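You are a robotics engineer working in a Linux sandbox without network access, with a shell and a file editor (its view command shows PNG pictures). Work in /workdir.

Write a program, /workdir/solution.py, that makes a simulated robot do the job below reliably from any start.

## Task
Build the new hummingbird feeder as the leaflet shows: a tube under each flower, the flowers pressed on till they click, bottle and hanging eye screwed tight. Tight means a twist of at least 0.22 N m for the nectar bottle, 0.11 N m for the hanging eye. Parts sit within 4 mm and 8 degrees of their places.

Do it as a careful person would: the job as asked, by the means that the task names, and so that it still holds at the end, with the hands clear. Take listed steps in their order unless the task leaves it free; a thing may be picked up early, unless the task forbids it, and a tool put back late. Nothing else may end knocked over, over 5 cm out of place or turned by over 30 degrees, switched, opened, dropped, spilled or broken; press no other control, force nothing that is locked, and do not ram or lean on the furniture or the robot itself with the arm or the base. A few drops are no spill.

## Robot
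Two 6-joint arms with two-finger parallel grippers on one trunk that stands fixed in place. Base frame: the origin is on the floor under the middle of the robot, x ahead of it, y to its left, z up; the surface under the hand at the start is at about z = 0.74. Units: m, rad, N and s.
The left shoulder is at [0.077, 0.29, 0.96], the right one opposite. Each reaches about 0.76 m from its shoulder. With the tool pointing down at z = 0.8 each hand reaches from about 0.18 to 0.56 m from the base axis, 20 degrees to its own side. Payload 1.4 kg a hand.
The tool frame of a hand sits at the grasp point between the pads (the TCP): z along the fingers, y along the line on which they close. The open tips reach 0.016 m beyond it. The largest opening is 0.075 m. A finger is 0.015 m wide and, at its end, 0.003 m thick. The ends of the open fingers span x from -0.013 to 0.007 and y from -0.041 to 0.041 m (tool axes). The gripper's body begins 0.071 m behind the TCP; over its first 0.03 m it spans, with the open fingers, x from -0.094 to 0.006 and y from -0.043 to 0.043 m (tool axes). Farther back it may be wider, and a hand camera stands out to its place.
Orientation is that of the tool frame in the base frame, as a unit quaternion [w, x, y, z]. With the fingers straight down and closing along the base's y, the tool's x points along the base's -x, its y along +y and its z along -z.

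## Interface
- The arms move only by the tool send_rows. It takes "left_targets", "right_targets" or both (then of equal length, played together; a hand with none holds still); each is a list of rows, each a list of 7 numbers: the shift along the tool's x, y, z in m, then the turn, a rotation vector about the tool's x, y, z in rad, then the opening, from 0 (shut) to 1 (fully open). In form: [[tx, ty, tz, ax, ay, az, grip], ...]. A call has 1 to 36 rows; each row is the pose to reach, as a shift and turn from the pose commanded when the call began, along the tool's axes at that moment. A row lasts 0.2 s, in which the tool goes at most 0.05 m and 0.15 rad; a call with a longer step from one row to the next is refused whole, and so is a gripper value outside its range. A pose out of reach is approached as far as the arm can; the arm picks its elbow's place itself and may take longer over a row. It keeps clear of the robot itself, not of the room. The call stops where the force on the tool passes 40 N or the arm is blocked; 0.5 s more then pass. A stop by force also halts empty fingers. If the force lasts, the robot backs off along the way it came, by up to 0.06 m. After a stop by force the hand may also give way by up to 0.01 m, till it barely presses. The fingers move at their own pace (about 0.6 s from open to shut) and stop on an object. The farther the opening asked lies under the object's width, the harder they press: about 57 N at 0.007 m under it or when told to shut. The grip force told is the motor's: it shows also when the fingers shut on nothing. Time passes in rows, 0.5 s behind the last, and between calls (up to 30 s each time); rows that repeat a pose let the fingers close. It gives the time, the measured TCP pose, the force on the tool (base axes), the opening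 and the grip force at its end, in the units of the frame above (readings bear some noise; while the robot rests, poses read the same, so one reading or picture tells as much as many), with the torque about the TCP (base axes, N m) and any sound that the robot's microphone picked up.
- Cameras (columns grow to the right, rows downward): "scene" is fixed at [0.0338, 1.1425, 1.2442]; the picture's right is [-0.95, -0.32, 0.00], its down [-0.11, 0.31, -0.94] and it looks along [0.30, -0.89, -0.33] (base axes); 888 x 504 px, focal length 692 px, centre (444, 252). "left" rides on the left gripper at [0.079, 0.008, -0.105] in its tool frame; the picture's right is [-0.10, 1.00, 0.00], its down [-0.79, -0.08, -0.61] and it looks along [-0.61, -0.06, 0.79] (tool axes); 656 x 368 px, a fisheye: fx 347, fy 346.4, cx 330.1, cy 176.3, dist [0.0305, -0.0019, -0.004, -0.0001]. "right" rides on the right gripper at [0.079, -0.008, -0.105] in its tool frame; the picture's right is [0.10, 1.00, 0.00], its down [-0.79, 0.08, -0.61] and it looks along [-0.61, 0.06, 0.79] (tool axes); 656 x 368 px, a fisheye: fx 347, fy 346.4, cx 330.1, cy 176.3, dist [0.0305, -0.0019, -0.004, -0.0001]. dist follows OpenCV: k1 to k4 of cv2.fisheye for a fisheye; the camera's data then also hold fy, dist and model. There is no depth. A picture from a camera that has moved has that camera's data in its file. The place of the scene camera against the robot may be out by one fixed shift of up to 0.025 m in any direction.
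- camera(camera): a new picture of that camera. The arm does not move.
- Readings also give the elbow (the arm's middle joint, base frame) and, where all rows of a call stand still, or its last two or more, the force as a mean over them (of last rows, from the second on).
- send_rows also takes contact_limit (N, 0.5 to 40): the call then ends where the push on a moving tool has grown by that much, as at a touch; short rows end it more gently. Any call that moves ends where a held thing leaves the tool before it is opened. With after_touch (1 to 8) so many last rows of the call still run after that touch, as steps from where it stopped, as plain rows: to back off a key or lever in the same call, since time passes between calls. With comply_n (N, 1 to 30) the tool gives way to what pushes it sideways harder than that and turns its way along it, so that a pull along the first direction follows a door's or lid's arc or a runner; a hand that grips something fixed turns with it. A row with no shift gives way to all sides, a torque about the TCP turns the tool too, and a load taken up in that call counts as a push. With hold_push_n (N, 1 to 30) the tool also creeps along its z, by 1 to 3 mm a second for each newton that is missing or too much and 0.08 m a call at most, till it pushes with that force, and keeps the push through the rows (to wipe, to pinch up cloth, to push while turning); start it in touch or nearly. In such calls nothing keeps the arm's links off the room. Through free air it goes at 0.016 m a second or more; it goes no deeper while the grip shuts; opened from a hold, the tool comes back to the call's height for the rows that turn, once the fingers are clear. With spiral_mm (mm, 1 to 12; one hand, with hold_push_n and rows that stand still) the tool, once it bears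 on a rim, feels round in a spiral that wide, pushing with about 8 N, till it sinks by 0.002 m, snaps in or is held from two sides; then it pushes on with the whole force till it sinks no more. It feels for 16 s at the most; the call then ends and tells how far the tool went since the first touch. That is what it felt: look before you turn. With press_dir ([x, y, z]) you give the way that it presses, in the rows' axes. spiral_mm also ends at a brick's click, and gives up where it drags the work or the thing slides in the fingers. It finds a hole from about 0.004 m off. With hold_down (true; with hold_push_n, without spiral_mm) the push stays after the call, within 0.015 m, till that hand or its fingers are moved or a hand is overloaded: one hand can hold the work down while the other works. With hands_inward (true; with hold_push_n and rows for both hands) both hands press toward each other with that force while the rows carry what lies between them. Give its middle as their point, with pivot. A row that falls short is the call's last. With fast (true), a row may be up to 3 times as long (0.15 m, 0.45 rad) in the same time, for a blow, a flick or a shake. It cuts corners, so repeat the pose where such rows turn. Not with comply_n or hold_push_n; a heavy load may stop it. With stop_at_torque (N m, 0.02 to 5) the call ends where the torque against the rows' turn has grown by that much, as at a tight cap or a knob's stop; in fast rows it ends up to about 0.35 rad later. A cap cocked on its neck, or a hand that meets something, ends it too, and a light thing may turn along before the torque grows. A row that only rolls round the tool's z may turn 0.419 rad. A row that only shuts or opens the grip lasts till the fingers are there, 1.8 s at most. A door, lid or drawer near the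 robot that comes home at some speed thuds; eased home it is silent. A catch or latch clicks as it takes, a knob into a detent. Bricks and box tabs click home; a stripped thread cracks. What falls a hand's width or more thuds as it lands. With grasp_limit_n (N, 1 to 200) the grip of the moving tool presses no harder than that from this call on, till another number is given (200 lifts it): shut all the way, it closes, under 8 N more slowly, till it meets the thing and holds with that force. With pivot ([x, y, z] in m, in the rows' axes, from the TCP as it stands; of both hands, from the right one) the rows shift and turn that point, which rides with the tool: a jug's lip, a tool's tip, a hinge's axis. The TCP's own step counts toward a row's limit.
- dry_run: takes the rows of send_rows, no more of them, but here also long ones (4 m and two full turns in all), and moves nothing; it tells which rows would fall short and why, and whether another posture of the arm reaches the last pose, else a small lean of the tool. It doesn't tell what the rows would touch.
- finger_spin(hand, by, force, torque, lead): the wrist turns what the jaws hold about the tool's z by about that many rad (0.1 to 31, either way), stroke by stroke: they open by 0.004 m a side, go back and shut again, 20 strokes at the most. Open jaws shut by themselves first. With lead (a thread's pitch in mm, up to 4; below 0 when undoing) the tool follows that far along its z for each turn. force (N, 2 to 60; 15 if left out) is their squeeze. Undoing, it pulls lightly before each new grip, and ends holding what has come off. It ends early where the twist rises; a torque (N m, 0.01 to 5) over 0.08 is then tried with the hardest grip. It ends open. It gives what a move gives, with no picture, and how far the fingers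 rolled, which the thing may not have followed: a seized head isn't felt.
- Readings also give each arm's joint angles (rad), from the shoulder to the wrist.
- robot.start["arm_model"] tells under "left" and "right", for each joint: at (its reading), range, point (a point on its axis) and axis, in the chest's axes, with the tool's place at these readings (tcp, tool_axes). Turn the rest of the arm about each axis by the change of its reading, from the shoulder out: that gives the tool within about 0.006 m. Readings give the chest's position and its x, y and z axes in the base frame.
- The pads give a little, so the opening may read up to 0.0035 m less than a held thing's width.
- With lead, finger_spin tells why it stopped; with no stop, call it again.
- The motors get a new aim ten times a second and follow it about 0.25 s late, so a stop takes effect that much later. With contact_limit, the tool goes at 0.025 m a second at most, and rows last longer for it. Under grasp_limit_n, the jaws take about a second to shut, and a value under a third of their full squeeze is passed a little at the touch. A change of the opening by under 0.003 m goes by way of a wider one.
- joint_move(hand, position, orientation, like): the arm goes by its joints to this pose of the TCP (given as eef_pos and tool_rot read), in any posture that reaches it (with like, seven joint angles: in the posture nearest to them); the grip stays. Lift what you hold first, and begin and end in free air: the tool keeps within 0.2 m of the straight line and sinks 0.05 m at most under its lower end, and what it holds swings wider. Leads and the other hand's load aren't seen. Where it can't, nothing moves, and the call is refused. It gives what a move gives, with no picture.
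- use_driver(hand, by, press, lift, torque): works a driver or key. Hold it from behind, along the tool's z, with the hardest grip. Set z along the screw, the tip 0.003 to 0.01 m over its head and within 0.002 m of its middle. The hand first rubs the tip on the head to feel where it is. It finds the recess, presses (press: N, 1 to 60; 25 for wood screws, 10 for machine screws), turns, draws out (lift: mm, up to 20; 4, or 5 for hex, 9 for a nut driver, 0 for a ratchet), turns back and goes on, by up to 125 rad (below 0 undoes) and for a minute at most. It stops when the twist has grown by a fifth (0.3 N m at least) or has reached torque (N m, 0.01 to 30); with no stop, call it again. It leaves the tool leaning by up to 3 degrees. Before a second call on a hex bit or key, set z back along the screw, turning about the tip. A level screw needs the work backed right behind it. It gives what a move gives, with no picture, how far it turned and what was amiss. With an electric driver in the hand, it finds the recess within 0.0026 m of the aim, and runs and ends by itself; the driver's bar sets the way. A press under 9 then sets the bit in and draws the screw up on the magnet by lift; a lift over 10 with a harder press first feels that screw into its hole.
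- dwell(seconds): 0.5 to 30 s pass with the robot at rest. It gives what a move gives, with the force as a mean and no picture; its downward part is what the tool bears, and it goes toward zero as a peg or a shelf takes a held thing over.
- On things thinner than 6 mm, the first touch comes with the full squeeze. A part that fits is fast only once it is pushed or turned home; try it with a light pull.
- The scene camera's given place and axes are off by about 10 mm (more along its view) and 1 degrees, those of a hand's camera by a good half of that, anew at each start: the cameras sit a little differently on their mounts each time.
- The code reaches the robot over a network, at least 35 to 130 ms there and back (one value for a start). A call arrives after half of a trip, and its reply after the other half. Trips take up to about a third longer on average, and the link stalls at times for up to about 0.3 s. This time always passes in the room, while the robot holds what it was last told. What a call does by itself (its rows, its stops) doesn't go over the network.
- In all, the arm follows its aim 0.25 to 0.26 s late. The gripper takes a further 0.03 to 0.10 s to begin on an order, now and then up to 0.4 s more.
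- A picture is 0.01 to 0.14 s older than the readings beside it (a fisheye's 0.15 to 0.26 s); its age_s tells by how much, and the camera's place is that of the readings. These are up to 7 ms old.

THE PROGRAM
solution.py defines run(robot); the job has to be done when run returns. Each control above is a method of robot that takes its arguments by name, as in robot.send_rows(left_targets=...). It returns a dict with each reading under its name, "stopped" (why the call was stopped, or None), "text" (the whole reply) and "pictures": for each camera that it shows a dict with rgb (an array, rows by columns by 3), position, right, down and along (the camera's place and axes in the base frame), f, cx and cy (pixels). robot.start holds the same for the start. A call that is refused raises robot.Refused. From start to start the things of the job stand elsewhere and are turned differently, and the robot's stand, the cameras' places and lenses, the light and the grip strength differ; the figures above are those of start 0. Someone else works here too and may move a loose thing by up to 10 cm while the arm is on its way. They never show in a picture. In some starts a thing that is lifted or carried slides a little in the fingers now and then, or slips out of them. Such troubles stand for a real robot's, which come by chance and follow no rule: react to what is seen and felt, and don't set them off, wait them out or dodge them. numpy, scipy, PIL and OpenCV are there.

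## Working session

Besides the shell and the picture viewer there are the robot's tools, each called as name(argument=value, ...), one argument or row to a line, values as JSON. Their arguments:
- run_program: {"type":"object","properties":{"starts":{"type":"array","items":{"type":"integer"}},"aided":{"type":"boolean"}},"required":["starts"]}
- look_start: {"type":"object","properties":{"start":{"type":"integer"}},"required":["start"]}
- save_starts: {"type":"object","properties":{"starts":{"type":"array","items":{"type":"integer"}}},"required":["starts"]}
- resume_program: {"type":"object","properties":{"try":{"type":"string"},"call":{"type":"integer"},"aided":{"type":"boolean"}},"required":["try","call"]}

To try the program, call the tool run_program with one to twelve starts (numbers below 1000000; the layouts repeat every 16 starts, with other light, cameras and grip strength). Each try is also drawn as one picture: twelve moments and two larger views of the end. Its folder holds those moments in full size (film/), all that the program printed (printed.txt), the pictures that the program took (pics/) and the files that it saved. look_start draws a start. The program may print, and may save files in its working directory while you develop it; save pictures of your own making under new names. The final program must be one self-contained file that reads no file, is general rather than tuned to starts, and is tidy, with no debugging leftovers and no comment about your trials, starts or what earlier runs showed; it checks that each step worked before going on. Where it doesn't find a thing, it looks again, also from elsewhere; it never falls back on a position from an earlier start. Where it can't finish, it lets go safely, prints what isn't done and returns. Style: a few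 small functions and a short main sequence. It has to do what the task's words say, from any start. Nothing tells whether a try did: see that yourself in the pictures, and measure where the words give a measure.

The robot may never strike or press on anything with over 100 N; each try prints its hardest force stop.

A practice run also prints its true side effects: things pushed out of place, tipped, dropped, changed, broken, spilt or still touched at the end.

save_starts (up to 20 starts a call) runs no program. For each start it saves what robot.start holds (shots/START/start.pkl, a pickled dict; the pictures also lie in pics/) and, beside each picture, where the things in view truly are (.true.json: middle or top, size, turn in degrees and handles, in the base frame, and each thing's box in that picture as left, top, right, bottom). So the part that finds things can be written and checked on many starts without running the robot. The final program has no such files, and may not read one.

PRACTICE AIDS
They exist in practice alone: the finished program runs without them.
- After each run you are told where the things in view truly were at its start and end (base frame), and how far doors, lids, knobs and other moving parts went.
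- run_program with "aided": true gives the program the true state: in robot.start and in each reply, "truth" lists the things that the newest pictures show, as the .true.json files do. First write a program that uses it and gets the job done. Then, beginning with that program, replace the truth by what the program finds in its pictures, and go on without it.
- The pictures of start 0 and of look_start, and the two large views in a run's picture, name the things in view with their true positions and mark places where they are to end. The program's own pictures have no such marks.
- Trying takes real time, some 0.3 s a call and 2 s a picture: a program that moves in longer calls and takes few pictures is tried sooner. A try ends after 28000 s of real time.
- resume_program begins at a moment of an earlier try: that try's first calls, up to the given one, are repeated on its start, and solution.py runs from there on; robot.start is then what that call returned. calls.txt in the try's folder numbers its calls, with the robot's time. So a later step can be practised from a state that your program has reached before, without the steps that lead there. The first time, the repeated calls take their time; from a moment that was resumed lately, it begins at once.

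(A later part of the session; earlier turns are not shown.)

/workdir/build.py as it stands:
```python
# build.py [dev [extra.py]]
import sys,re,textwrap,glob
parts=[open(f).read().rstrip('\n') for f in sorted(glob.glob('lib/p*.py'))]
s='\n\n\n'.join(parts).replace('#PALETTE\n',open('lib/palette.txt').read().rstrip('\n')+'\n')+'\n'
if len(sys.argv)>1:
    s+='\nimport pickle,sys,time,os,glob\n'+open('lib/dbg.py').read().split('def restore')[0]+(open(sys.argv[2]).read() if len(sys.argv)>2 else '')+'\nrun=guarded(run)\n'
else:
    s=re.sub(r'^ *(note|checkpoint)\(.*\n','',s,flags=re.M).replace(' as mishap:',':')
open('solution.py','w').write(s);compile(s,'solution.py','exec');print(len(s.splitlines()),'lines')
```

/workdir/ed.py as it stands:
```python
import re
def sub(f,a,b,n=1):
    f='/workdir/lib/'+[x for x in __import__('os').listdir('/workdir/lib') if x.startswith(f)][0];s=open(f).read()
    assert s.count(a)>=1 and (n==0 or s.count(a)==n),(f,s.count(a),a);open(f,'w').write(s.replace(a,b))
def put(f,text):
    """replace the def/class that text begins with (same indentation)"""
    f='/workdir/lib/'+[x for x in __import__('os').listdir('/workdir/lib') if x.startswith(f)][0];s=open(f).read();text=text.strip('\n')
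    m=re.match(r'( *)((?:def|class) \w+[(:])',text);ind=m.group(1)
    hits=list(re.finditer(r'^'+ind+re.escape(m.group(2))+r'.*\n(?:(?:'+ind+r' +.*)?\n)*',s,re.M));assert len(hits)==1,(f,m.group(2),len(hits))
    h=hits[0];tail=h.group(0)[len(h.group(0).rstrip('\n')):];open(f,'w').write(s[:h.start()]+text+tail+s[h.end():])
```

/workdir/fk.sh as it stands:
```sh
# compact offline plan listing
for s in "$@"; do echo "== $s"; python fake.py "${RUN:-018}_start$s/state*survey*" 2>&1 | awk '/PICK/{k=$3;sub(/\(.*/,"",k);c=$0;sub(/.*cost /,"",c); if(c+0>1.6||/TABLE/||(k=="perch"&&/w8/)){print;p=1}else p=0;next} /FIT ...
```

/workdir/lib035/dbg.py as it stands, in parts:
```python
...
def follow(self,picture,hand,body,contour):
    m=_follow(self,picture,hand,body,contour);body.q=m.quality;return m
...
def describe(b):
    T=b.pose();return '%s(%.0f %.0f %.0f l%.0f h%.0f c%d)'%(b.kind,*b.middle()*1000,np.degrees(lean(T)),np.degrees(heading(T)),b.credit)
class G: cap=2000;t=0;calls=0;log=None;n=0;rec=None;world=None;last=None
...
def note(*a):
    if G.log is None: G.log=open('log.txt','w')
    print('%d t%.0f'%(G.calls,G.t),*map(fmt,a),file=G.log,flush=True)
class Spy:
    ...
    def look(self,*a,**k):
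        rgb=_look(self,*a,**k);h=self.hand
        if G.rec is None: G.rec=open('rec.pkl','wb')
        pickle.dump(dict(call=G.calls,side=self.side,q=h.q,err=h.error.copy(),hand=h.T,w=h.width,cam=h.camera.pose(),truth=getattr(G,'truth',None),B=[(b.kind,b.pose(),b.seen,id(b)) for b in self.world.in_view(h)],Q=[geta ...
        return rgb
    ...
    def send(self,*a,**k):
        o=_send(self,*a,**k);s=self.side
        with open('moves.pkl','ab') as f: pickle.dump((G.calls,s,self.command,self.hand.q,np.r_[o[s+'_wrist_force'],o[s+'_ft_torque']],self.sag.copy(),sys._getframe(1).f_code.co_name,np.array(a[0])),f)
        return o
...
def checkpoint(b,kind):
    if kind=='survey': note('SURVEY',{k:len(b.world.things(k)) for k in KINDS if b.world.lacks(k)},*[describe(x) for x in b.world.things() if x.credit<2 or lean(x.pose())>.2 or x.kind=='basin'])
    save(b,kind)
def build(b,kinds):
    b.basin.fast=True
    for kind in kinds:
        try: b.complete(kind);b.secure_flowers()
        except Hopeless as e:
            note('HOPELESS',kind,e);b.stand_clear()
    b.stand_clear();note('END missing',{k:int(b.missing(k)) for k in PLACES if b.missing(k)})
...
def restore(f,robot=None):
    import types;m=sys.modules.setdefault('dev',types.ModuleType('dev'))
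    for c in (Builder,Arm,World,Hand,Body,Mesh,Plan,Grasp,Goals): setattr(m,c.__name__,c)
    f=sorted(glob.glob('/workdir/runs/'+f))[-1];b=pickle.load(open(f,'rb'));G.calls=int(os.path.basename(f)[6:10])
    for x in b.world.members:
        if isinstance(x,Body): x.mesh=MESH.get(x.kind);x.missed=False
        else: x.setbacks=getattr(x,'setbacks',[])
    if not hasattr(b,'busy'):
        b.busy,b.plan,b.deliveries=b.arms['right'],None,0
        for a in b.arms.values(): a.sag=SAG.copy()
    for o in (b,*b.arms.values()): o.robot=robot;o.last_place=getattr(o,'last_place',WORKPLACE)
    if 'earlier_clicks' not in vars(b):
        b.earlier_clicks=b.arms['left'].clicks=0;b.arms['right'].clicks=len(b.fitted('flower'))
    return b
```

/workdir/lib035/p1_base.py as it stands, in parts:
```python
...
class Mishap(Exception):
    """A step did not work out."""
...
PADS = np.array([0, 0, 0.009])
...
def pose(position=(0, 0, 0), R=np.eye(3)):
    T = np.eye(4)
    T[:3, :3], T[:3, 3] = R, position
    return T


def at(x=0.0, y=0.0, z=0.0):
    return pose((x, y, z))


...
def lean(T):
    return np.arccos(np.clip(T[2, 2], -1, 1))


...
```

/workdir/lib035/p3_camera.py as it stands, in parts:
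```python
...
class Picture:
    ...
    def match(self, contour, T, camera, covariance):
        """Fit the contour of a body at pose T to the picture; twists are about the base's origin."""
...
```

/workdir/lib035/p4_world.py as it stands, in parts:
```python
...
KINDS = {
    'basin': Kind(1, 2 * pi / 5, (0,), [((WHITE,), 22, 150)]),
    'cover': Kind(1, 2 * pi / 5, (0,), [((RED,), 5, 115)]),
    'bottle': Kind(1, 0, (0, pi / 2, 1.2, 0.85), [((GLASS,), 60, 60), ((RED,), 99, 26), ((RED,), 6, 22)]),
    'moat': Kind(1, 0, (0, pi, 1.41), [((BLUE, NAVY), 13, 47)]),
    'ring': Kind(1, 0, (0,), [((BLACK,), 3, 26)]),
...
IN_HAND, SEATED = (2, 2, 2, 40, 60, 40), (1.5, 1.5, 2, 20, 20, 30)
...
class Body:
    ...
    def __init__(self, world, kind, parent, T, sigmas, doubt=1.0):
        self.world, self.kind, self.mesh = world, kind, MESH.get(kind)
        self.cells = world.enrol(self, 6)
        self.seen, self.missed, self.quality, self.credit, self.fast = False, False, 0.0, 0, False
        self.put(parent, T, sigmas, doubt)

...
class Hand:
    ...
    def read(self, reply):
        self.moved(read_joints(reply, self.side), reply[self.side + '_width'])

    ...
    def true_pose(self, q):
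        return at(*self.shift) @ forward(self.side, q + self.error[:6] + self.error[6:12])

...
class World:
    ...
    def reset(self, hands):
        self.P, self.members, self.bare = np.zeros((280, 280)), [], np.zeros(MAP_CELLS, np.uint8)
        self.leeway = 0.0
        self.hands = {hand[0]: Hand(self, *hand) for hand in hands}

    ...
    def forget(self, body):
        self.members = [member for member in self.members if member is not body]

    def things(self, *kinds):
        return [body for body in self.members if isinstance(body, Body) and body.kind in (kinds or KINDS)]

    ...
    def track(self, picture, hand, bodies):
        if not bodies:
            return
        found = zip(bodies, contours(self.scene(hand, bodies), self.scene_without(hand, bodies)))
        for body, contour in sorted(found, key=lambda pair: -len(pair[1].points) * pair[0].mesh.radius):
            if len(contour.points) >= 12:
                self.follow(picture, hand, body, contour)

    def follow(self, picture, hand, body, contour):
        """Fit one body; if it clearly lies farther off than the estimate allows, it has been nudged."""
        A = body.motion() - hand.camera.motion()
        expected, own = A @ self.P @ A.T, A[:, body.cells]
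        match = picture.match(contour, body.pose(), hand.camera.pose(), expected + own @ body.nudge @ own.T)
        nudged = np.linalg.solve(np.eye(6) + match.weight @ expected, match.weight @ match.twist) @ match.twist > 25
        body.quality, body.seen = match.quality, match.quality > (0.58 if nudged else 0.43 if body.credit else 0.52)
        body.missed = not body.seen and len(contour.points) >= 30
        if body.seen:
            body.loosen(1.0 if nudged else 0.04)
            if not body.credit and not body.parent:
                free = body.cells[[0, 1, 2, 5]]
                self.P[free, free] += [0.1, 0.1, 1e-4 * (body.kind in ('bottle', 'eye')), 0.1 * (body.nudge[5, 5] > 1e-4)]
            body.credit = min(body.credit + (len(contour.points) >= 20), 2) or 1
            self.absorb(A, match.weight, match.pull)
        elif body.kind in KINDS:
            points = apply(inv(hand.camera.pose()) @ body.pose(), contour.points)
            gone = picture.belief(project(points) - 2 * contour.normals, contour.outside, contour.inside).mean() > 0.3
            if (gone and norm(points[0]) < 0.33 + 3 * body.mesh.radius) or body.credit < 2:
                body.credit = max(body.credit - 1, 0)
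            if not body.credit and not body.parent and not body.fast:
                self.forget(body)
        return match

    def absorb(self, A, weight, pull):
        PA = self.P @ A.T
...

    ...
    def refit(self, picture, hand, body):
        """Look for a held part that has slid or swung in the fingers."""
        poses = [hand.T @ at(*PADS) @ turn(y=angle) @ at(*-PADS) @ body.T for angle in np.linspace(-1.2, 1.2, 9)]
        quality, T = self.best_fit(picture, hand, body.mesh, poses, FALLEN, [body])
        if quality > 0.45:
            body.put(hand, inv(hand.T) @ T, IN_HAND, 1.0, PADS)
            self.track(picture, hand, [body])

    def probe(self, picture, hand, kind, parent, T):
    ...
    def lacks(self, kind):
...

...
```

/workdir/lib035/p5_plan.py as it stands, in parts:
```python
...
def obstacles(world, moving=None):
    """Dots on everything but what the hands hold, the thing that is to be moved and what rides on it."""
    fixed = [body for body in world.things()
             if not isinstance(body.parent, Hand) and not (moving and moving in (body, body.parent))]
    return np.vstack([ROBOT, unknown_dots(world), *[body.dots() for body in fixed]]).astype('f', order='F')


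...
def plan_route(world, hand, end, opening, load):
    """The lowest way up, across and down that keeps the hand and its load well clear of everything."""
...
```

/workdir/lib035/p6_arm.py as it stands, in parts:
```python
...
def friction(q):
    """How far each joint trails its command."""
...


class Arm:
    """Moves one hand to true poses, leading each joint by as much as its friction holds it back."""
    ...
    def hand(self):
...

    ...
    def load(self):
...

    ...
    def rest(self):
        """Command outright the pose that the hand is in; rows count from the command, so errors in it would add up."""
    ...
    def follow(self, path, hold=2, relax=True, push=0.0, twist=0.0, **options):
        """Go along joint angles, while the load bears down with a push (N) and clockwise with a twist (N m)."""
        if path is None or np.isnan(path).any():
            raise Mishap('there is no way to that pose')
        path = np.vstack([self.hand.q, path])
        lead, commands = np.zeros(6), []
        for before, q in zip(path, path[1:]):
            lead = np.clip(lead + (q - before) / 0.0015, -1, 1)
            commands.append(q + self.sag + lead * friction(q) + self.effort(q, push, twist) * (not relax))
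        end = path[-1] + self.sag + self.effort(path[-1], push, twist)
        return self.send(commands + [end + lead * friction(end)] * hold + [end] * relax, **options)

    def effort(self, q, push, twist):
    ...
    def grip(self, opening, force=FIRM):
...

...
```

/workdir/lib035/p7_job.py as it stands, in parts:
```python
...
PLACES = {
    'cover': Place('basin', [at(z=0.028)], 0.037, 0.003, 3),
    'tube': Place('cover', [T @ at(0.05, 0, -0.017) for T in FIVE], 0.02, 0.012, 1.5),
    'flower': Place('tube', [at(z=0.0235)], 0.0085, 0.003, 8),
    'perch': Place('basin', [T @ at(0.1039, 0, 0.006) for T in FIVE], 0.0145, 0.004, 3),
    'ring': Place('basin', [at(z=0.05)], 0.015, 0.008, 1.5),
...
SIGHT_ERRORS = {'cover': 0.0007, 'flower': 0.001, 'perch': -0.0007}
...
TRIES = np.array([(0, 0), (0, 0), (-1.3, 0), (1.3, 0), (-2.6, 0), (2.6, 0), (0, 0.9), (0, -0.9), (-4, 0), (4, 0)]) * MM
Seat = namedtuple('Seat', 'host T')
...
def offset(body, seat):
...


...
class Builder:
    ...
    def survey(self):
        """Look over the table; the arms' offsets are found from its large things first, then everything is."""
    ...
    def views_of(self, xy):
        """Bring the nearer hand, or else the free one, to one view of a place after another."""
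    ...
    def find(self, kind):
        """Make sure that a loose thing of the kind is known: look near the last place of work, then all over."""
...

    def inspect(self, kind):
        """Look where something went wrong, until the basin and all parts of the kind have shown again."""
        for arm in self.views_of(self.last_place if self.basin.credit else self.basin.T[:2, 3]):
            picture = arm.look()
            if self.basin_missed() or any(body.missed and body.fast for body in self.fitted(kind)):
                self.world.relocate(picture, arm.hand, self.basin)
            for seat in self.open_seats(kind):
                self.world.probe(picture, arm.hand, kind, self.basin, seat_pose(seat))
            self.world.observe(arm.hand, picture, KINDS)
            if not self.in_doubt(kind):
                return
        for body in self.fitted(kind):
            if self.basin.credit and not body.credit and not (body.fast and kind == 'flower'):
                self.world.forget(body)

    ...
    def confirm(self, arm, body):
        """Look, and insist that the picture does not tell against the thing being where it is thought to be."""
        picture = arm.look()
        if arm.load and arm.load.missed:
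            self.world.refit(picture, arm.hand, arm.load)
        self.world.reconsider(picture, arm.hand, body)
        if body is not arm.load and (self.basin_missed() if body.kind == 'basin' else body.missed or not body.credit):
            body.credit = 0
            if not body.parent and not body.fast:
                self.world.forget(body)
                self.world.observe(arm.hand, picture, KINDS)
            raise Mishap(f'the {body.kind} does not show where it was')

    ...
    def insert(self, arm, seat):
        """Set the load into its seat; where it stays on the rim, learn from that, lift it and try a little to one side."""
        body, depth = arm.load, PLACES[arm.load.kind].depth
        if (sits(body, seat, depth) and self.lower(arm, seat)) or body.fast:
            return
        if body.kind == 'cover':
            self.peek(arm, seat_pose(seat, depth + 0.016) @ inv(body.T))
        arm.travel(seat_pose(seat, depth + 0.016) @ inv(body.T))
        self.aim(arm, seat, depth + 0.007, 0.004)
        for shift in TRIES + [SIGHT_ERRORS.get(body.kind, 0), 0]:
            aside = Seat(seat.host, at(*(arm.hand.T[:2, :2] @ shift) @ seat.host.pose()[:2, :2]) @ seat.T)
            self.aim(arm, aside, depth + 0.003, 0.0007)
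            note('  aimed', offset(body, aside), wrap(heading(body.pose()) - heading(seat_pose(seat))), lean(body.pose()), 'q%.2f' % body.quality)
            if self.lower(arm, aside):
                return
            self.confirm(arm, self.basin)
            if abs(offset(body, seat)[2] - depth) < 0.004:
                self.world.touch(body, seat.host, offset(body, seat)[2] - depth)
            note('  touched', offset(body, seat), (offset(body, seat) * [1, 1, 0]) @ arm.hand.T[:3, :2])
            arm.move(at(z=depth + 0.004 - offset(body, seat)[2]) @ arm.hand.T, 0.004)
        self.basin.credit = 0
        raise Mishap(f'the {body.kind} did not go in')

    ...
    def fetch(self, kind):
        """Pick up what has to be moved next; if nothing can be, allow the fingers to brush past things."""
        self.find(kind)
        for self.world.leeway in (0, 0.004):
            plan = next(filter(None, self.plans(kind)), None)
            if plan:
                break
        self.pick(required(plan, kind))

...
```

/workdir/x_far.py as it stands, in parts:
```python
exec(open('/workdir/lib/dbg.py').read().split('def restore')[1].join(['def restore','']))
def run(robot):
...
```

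View /workdir/v/m.png

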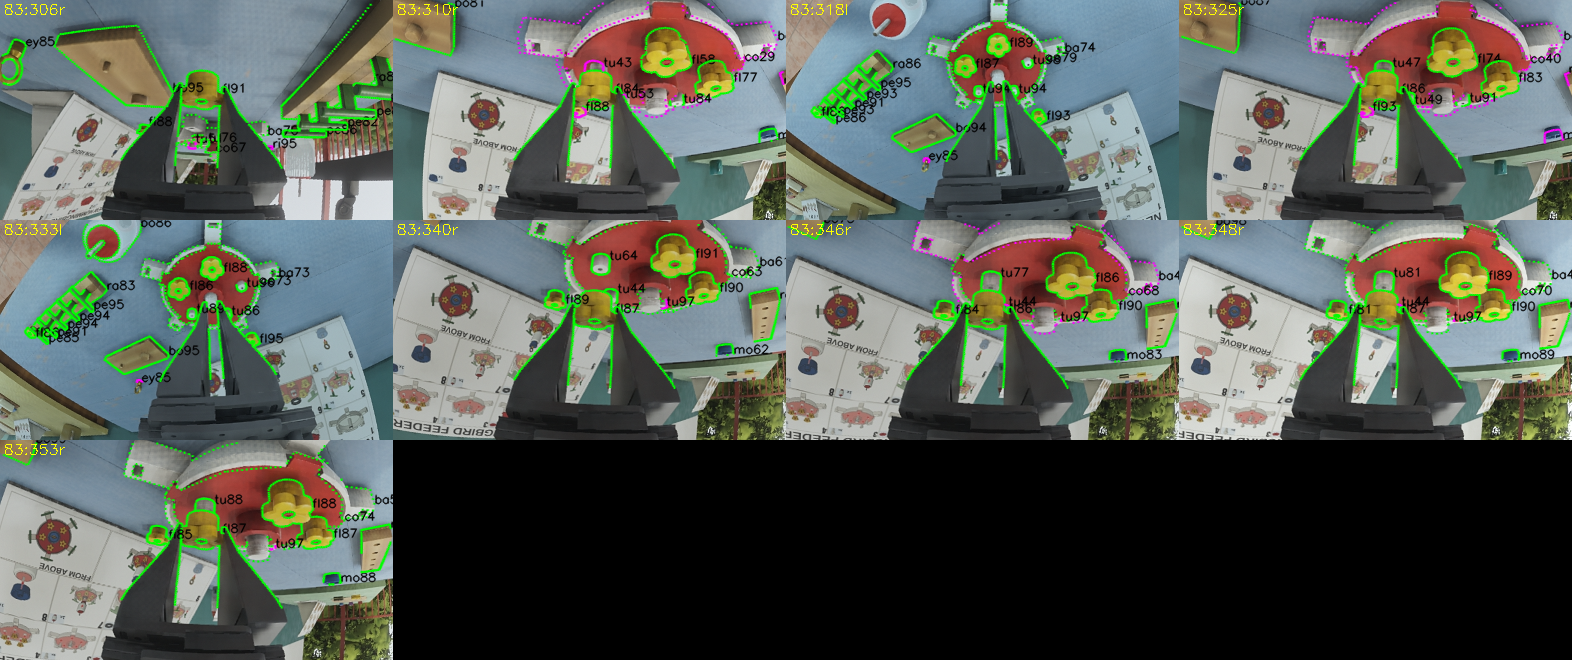

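```bash
cd /workdir && python - <<'E'
from ed import *
sub('p4',"""        self.leeway = 0.0
""","""        self.leeway, self.vanished = 0.0, []
""")
sub('p4',"""            if (gone and norm(points[0]) < 0.33 + 3 * body.mesh.radius) or body.credit < 2:
                body.credit = max(body.credit - 1, 0)
            if not body.credit and not body.parent and not body.fast:
                self.forget(body)
""","""            distance = norm(points, axis=1).min()
            if distance > 0.08 and (body.credit < 2 or (gone and distance < 0.33 + 2 * body.mesh.radius)):
                body.credit = max(body.credit - 1, 0)
            if not body.credit and not body.parent and not body.fast:
                self.forget(body)
                self.vanished += [body] * (body.sightings > 2)
""")
sub('p4',"""        self.seen, self.missed, self.quality, self.credit, self.fast = False, False, 0.0, 0, False
""","""        self.seen, self.missed, self.fast = False, False, False
        self.quality, self.credit, self.sightings = 0.0, 0, 0
""")
sub('p4',"""            self.absorb(A, match.weight, match.pull)
        elif""","""            body.sightings += 1
            self.absorb(A, match.weight, match.pull)
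        elif""")
sub('p4','''        """Look for a held part that has slid or swung in the fingers."""
''','''        """Look for a held part that has slid or swung in the fingers, and tell by what angle it has."""
''')
sub('p4',"""        if quality > 0.45:
            body.put(hand, inv(hand.T) @ T, IN_HAND, 1.0, PADS)
            self.track(picture, hand, [body])
""","""        before = body.T
        if quality > max(0.45, body.quality + 0.25):
            body.put(hand, inv(hand.T) @ T, IN_HAND, 1.0, PADS)
            self.track(picture, hand, [body])
            note('  REFIT', body.kind, quality, lean(inv(before) @ body.T))
        return lean(inv(before) @ body.T)
""")
sub('p7',"""        if arm.load and arm.load.missed:
            self.world.refit(picture, arm.hand, arm.load)
""","""        if arm.load and arm.load.missed and self.world.refit(picture, arm.hand, arm.load) > 0.25:
            raise Mishap(f'the {arm.load.kind} has swung in the fingers')
""")
sub('p5',"""    fixed = [body for body in world.things()
""","""    fixed = [body for body in world.things() + [body for body in world.vanished if world.lacks(body.kind)]
""")
sub('p7','''    def inspect(self, kind):
''','''    def account(self):
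        """Look for the things that have stopped showing where they were, since they may stand in the hands' way."""
        for body in self.world.vanished[:]:
            note('ACCOUNT', body.kind, body.T[:2, 3], self.world.lacks(body.kind))
            views = self.views_of(body.T[:2, 3])
            while self.world.lacks(body.kind) and (arm := next(views, None)):
                arm.look(KINDS)
        self.world.vanished.clear()

    def inspect(self, kind):
''')
sub('p7',"""        self.find(kind)
        for self.world.leeway""","""        self.account()
        self.find(kind)
        for self.world.leeway""")
sub('p6',"""        return self.send(commands + [end + lead * friction(end)] * hold + [end] * relax, **options)
""","""        reply = self.send(commands + [end + lead * friction(end)] * hold + [end] * relax, **options)
        heavy = self.load and self.load.kind == 'basin'
        if not push and norm((self.hand.true_pose(path[-1]) - self.hand.T)[:3, 3]) > (0.055 if heavy else 0.022):
            self.rest()
            raise Mishap('something holds the hand up')
        return reply
""")
sub('dbg',"""    if not hasattr(b,'busy'):""","""    if not hasattr(b.world,'vanished'):
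        b.world.vanished=[]
        for x in b.world.members: x.sightings=3
    if not hasattr(b,'busy'):""") if 0 else None
s=open('lib/dbg.py').read()
s=s.replace("""    if not hasattr(b,'busy'):""","""    if not hasattr(b.world,'vanished'):
        b.world.vanished=[]
        for x in b.world.members: x.sightings=3
    if not hasattr(b,'busy'):""")
open('lib/dbg.py','w').write(s)
E
python --version; awk '$1>=225 && $1<500' runs/035_start84/log.txt | grep -v "aimed\|down\|touched" | cut -c1-170
```

```text
Python 3.13.15
247 t391 MISHAP the tube did not go in
259 t418 FIT [537.0 -125.2] left tilt 46 r634 q3 1.01 q5 0.5 q6 0.6
277 t446 MISHAP the basin does not show where it was
289 t472 SET [377.1 376.3] lean 90 left tilt -35 r347 q3 1.25 q5 0.3 q6 -0.4
298 t486 MISHAP the tube does not show where it was
308 t507 PICK tube(655 -46 756 l0 h2 c2) right tilt 49 w14 o46 cost 3.9 
322 t534   width 12.9
324 t537   held w 12.9 [17.0 0.6 26.1] q0.72
324 t537 SET [480.0 -265.0] lean 0 right tilt 49 r414 q3 2.35 q5 -0.4 q6 -0.3
333 t552   lies tube(478 -264 756 l0 h30 c2)
333 t552 PICK tube(478 -264 756 l0 h30 c2) right tilt 7 w14 o46 cost -0.1 
342 t565   width 13.2
344 t567   held w 13.2 [0.8 0.2 36.4] q0.87
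344 t567 FIT [450.4 -167.7] right tilt 6 r409 q3 1.54 q5 -0.0 q6 -0.1
359 t586   after [-0.3 -0.6 -0.7] 1.5 q0.83 True
359 t586 PICK basin(487 -133 773 l0 h7 c2) right tilt 7 w18 o37 cost 7.7 TO TABLE
368 t605   width 17.3
370 t608   held w 17.3 [5.1 0.1 66.2] q0.77
370 t608 SET [400.0 -110.0] lean 0 right tilt 7 r388 q3 1.70 q5 -0.1 q6 -0.8
371 t613   reply send_rows stopped in row 21 (right hand): the held thing left the tool; the commanded pose is now th {}
372 t614 MISHAP stopped in row 21 (right hand): the held thing left the tool; the commanded pose is now the measured one
378 t623   relocated 683.7 [405.2 -128.4] 90
384 t636 PICK tube(715 118 756 l0 h1 c2) left tilt 49 w14 o46 cost 3.6 
400 t666   width 13.0
402 t668   held w 13.0 [21.0 -0.0 27.7] q0.78
402 t668 FIT [405.0 -79.0] left tilt 50 r508 q3 1.66 q5 0.8 q6 1.0
421 t698   after [-0.0 0.3 -0.1] 1.3 q0.59 True
470 t802 PICK tube(386 384 747 l85 h59 c1) left tilt 14 w14 o46 cost 4.7 TO TABLE
485 t828   width 12.8
487 t830   held w 12.8 [26.9 -1.1 8.7] q0.72
487 t830 SET [500.0 184.1] lean 90 left tilt 8 r449 q3 1.58 q5 -0.1 q6 -1.7
496 t843   lies tube(504 197 744 l86 h91 c2)
496 t843 PICK tube(504 197 744 l86 h91 c2) left tilt 52 w14 o46 cost 2.4 
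```

```bash
cd /workdir && grep -E "PICK|FIT|touched|MISHAP|after|down 0" runs/035_start88/log.txt | awk '$1>=60 && $1<372' | cut -c1-110; cat ft.py
```

```text
63 t110   after [-0.1 0.5 -0.4] 3.6 q0.76 True
63 t110 PICK tube(368 399 756 l0 h-2 c2) left tilt 7 w14 o46 cost -0.1 
74 t125 FIT [312.7 0.6] left tilt 6 r389 q3 1.63 q5 -0.0 q6 -0.0
83 t140   touched [2.1 -2.8 20.4] [-3.4 -0.5]
93 t156   down 0 [-0.4 0.5 16.3]
94 t156   touched [-0.8 1.8 19.4] [1.9 0.7]
100 t163   touched [0.6 -0.9 19.3] [-1.1 -0.2]
111 t180   touched [-0.4 0.3 19.5] [0.5 -0.1]
118 t189   touched [3.1 -3.2 19.5] [-4.4 -0.0]
124 t195   touched [-1.5 1.7 19.4] [2.2 0.2]
130 t203   down 0 [-0.1 -0.5 -0.2]
134 t207   after [-0.6 -0.2 -0.5] 2.1 q0.84 True
134 t207 PICK tube(490 467 756 l0 h1 c2) left tilt 7 w14 o46 cost -0.1 
145 t223 FIT [304.1 59.2] left tilt 6 r342 q3 1.88 q5 -0.0 q6 0.0
156 t241   down 0 [0.0 -0.1 0.5]
160 t245   after [-0.1 -0.2 -0.0] 0.4 q0.80 True
160 t245 PICK tube(557 353 756 l0 h0 c2) left tilt 14 w14 o46 cost 0.0 
172 t262 FIT [398.1 43.6] left tilt 13 r422 q3 1.61 q5 0.0 q6 0.0
185 t281   down 0 [0.6 -0.1 2.0]
189 t285   after [-0.3 -0.2 -0.4] 0.9 q0.81 True
189 t285 PICK tube(200 375 756 l0 h0 c2) left tilt -14 w14 o46 cost 0.7 
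200 t300 FIT [356.1 85.4] left tilt -14 r366 q3 1.31 q5 0.1 q6 -0.3
213 t320   down 0 [0.4 0.4 3.5]
217 t324   after [-0.1 0.3 -0.2] 2.1 q0.83 True
217 t324 PICK tube(218 249 756 l0 h-1 c2) left tilt -14 w14 o46 cost 0.5 
228 t339 FIT [370.2 -9.4] left tilt -15 r438 q3 1.26 q5 -0.2 q6 1.2
238 t357   touched [0.7 -1.5 20.1] [-0.8 1.4]
245 t367   touched [1.0 -0.3 20.0] [0.3 1.0]
251 t375   touched [1.6 -2.7 20.3] [-1.4 2.8]
258 t385   touched [1.7 -0.2 20.1] [0.7 1.5]
264 t392   touched [-0.3 -1.7 19.9] [-1.5 0.6]
272 t401   touched [1.5 1.6 20.2] [2.0 0.4]
281 t413   touched [1.8 -0.9 20.1] [0.1 2.0]
290 t426   touched [0.4 -1.5 19.9] [-1.0 1.2]
296 t433   touched [-0.8 -3.5 20.3] [-3.1 1.2]
303 t442   touched [2.8 2.7 20.3] [3.5 0.9]
304 t443 MISHAP the tube did not go in
319 t476 FIT [370.7 -9.1] left tilt -22 r439 q3 1.15 q5 0.4 q6 -1.2
334 t498   touched [1.5 0.4 19.4] [-1.3 -0.8]
341 t508   touched [1.0 -0.1 19.6] [-0.6 -0.7]
347 t516   touched [2.2 0.4 19.5] [-1.7 -1.1]
354 t525   touched [-0.5 -0.8 20.0] [0.8 -0.3]
363 t539   down 0 [-1.1 0.2 2.1]
367 t543   after [0.1 0.6 0.1] 1.1 q0.93 True
367 t543 PICK flower(326 -386 749 l0 h82 c2) right tilt 7 w30 o49 cost 0.0 
import glob,re,sys
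rows=[]
for run in sys.argv[1:]:
  for d in sorted(glob.glob(f'runs/{run}_start*')):
    cur=None;kind=''
    for l in open(d+'/log.txt'):
        w=l.split()
        if len(w)<3: continue
        if w[2]=='PICK': kind=w[3].split('(')[0]
        if w[2]=='FIT':
            m=re.search(r'tilt (\S+) r(\d+) q3 (\S+) q5 (\S+) q6 (\S+)',l);cur=[kind,d[5:8]+':'+d.split('start')[1],int(w[0]),*map(float,m.groups()),0]
        if cur and w[2]=='aimed': cur[-1]+=1
        if cur and w[2] in('after','MISHAP'): rows.append(cur+[int(w[0])-cur[2],w[2]=='after']);cur=None
import numpy as np
for lo,hi in ((0,.7),(.7,.8),(.8,.9),(.9,1.1),(1.1,4)):
    for a,b in((-50,18),(18,32),(32,40),(40,60)):
        s=[r for r in rows if lo<=r[5]<hi and a<=r[3]<b]
        if s: print('q3',lo,hi,'tilt',a,b,'n',len(s),'tries %.1f calls %.0f fail %d'%(np.mean([r[8] for r in s]),np.mean([r[9] for r in s]),sum(not r[10] for r in s)))
for r in rows:
    if r[8]>3: print(r)
```

```bash
cd /workdir && cat > dr.py <<'E'
import glob,re,sys,numpy as np
TR=np.array([(0, 0), (0, 0), (-1.3, 0), (1.3, 0), (-2.6, 0), (2.6, 0), (0, 0.9), (0, -0.9), (-4, 0), (4, 0)]);SE={'cover':.7,'flower':1,'perch':-.7}
S={};W={}
for d in sorted(glob.glob('runs/025_*')+glob.glob('runs/035_*')+glob.glob('runs/024_*')):
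    for l in open(d+'/log.txt'):
        w=l.split()
        if len(w)<3: continue
        if w[2]=='PICK': kind=w[3].split('(')[0]
        if w[2]=='FIT': cur=[];k=-1;S.setdefault(kind,[]).append(cur)
        if w[2]=='aimed': k+=1
        if w[2]=='after' and k>=0: W.setdefault(kind,[]).append(k);k=-1
        if w[2]=='touched': cur.append(np.array(re.findall(r'\[(.*?)\]',l)[1].split(),float)-TR[k]-[SE.get(kind,0),0])
for kind,L in S.items():
    P=np.array([(np.mean(c[:i],0),c[i]) for c in L for i in range(1,len(c))]).reshape(-1,2,2);P=P[abs(P).max((1,2))<6] if len(P) else P
    print(kind,np.bincount(W[kind]),len(P))
    if len(P)>4: print('   mean',P[:,1].mean(0).round(1),'rms',np.sqrt((P[:,1]**2).mean(0)).round(2),*[np.sqrt(((P[:,1]-g*P[:,0])**2).mean(0)).round(2) for g in (.5,1)])
E
python dr.py; grep -A40 "PICK ring" runs/035_start89/log.txt | grep -E "FIT|aimed|down|touched|after" | head -24 | cut -c1-100
```

```text
cover [34] 0
tube [145  13   2   3   2   1   1   0   0   1] 76
   mean [-1.3  0.3] rms [2.12 1.42] [1.57 0.99] [1.57 0.85]
flower [111  24   3  18   1   2   0   0   0   1] 57
   mean [-1.9  0. ] rms [2.22 0.72] [1.48 0.49] [1.31 0.5 ]
perch [114  24   9   3   3   0   1] 47
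   mean [-0.2 -0.4] rms [0.85 1.35] [0.85 1.13] [1.08 1.23]
ring [19  3  0  2  1  3] 19
   mean [-0.8  0.6] rms [1.2  0.96] [1.01 0.68] [1.05 0.62]
bottle [28] 0
moat [27  1] 0
eye [25  1  0  1  1] 5
   mean [-0.1 -0.5] rms [0.42 0.94] [0.48 0.95] [0.58 1.  ]
570 t824 FIT [436.9 20.3] left tilt 22 r467 q3 1.51 q5 -0.1 q6 -0.2
578 t832   aimed [0.5 -0.1 17.5] -1.0 2.0 q0.65
579 t835   down 9.0 [0.7 -1.1 14.0]
580 t835   touched [1.1 -0.6 14.4] [-1.1 -0.1]
582 t836   aimed [0.3 -0.0 16.9] 0.2 2.7 q0.66
583 t839   down 9.0 [-0.0 -0.4 12.6]
584 t839   touched [0.1 0.0 13.5] [-0.1 0.1]
586 t841   aimed [-0.7 0.3 16.0] 0.9 2.8 q0.64
587 t843   down 9.0 [0.0 -0.3 14.6]
588 t843   touched [1.2 -0.9 15.0] [-1.4 -0.2]
593 t851   aimed [-0.1 -0.5 17.2] -2.9 12.0 q0.63
594 t853   down 9.0 [1.9 -1.4 13.9]
595 t853   touched [1.0 -0.8 14.7] [-1.2 -0.2]
599 t858   aimed [0.5 -0.2 17.9] -1.6 10.9 q0.63
600 t861   down 9.0 [1.5 -0.8 14.9]
601 t861   touched [4.0 -2.1 15.3] [-4.2 -0.1]
605 t864   aimed [0.1 0.8 17.8] 1.3 2.1 q0.63
606 t866   down 9.0 [-0.3 0.5 5.7]
607 t868   down 0 [0.2 0.6 -0.2]
611 t872   after [-0.5 0.5 -1.0] 2.1 q0.79 True
626 t894 FIT [437.1 19.8] right tilt 20 r492 q3 1.21 q5 -0.0 q6 -0.1
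644 t925   aimed [0.5 -0.8 6.9] -3.1 3.3 q0.82
645 t927   down 0 [-0.5 0.4 0.2]
646 t928   down 0 [-1.0 0.2 -0.2]
```

```bash
cd /workdir && python - <<'E'
from ed import *
sub('p7',"""        for shift in TRIES + [SIGHT_ERRORS.get(body.kind, 0), 0]:
            aside = Seat(seat.host, at(*(arm.hand.T[:2, :2] @ shift) @ seat.host.pose()[:2, :2]) @ seat.T)
""","""        drifts = [np.zeros(2)]
        for shift in TRIES + [SIGHT_ERRORS.get(body.kind, 0), 0]:
            shift = arm.hand.T[:2, :2] @ shift - np.mean(drifts, 0)
            aside = Seat(seat.host, at(*shift @ seat.host.pose()[:2, :2]) @ seat.T)
""")
sub('p7',"""            note('  touched',""","""            drifts.append(np.clip(offset(body, aside)[:2], -0.003, 0.003))
            note('  touched',""")
E
cat > x_drop.py <<'E'
# drops on purpose: plan chosen from the start's first reading
_travel=Arm.travel
def travel(self,T,opening=None):
    b=self.load
    if b and G.drops.get(b.kind) is not None:
        G.drops[b.kind]-=1
        if G.drops[b.kind]<0:
            G.drops[b.kind]=None
            route=plan_route(self.world,self.hand,T,self.hand.width,b);k=max(2,int(len(route)*G.rng.uniform(.1,1)))
            self.follow(route[:k],hold=0);note('DROP',describe(b));self.grip(self.hand.width+.02);self.grip(0)
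            raise Mishap('the held thing left the tool')
    _travel(self,T,opening)
Arm.travel=travel
_run=run
def run(robot):
    G.rng=np.random.default_rng(int(robot.start['pictures']['left']['rgb'].sum()));G.cap=2600
    G.drops={k:int(G.rng.integers(KINDS[k].count)) for k in G.rng.choice(['tube','flower','perch','ring','bottle','moat','eye','cover'],3,replace=False,p=np.array([4,4,4,1,1.5,1,1.5,1])/18)}
    note('DROPS',G.drops)
    b=Builder(robot);b.survey();checkpoint(b,'survey');build(b,PLACES)
E
python build.py dev x_drop.py; RUN=035 sh fk.sh 80 | tail -5; grep -c "left the tool" runs/02[345]*/log.txt runs/035*/log.txt | grep -v ":0"
```

```text
2081 lines
145 t3 HOPELESS tube no tube is to be seen
202 t4 HOPELESS flower there is no seat for a flower
259 t4 PICK basin(441 -64 773 l0 h42 c2) right tilt 7 w18 o37 cost 4.6 TO TABLE
265 t5 SET [350.0 -60.0] lean 0 right tilt 7 r376 q3 1.73 q5 -0.1 q6 -1.3
494 t7 END missing {'tube': 1, 'flower': 1}
runs/025_start70/log.txt:2
runs/035_start84/log.txt:2
```

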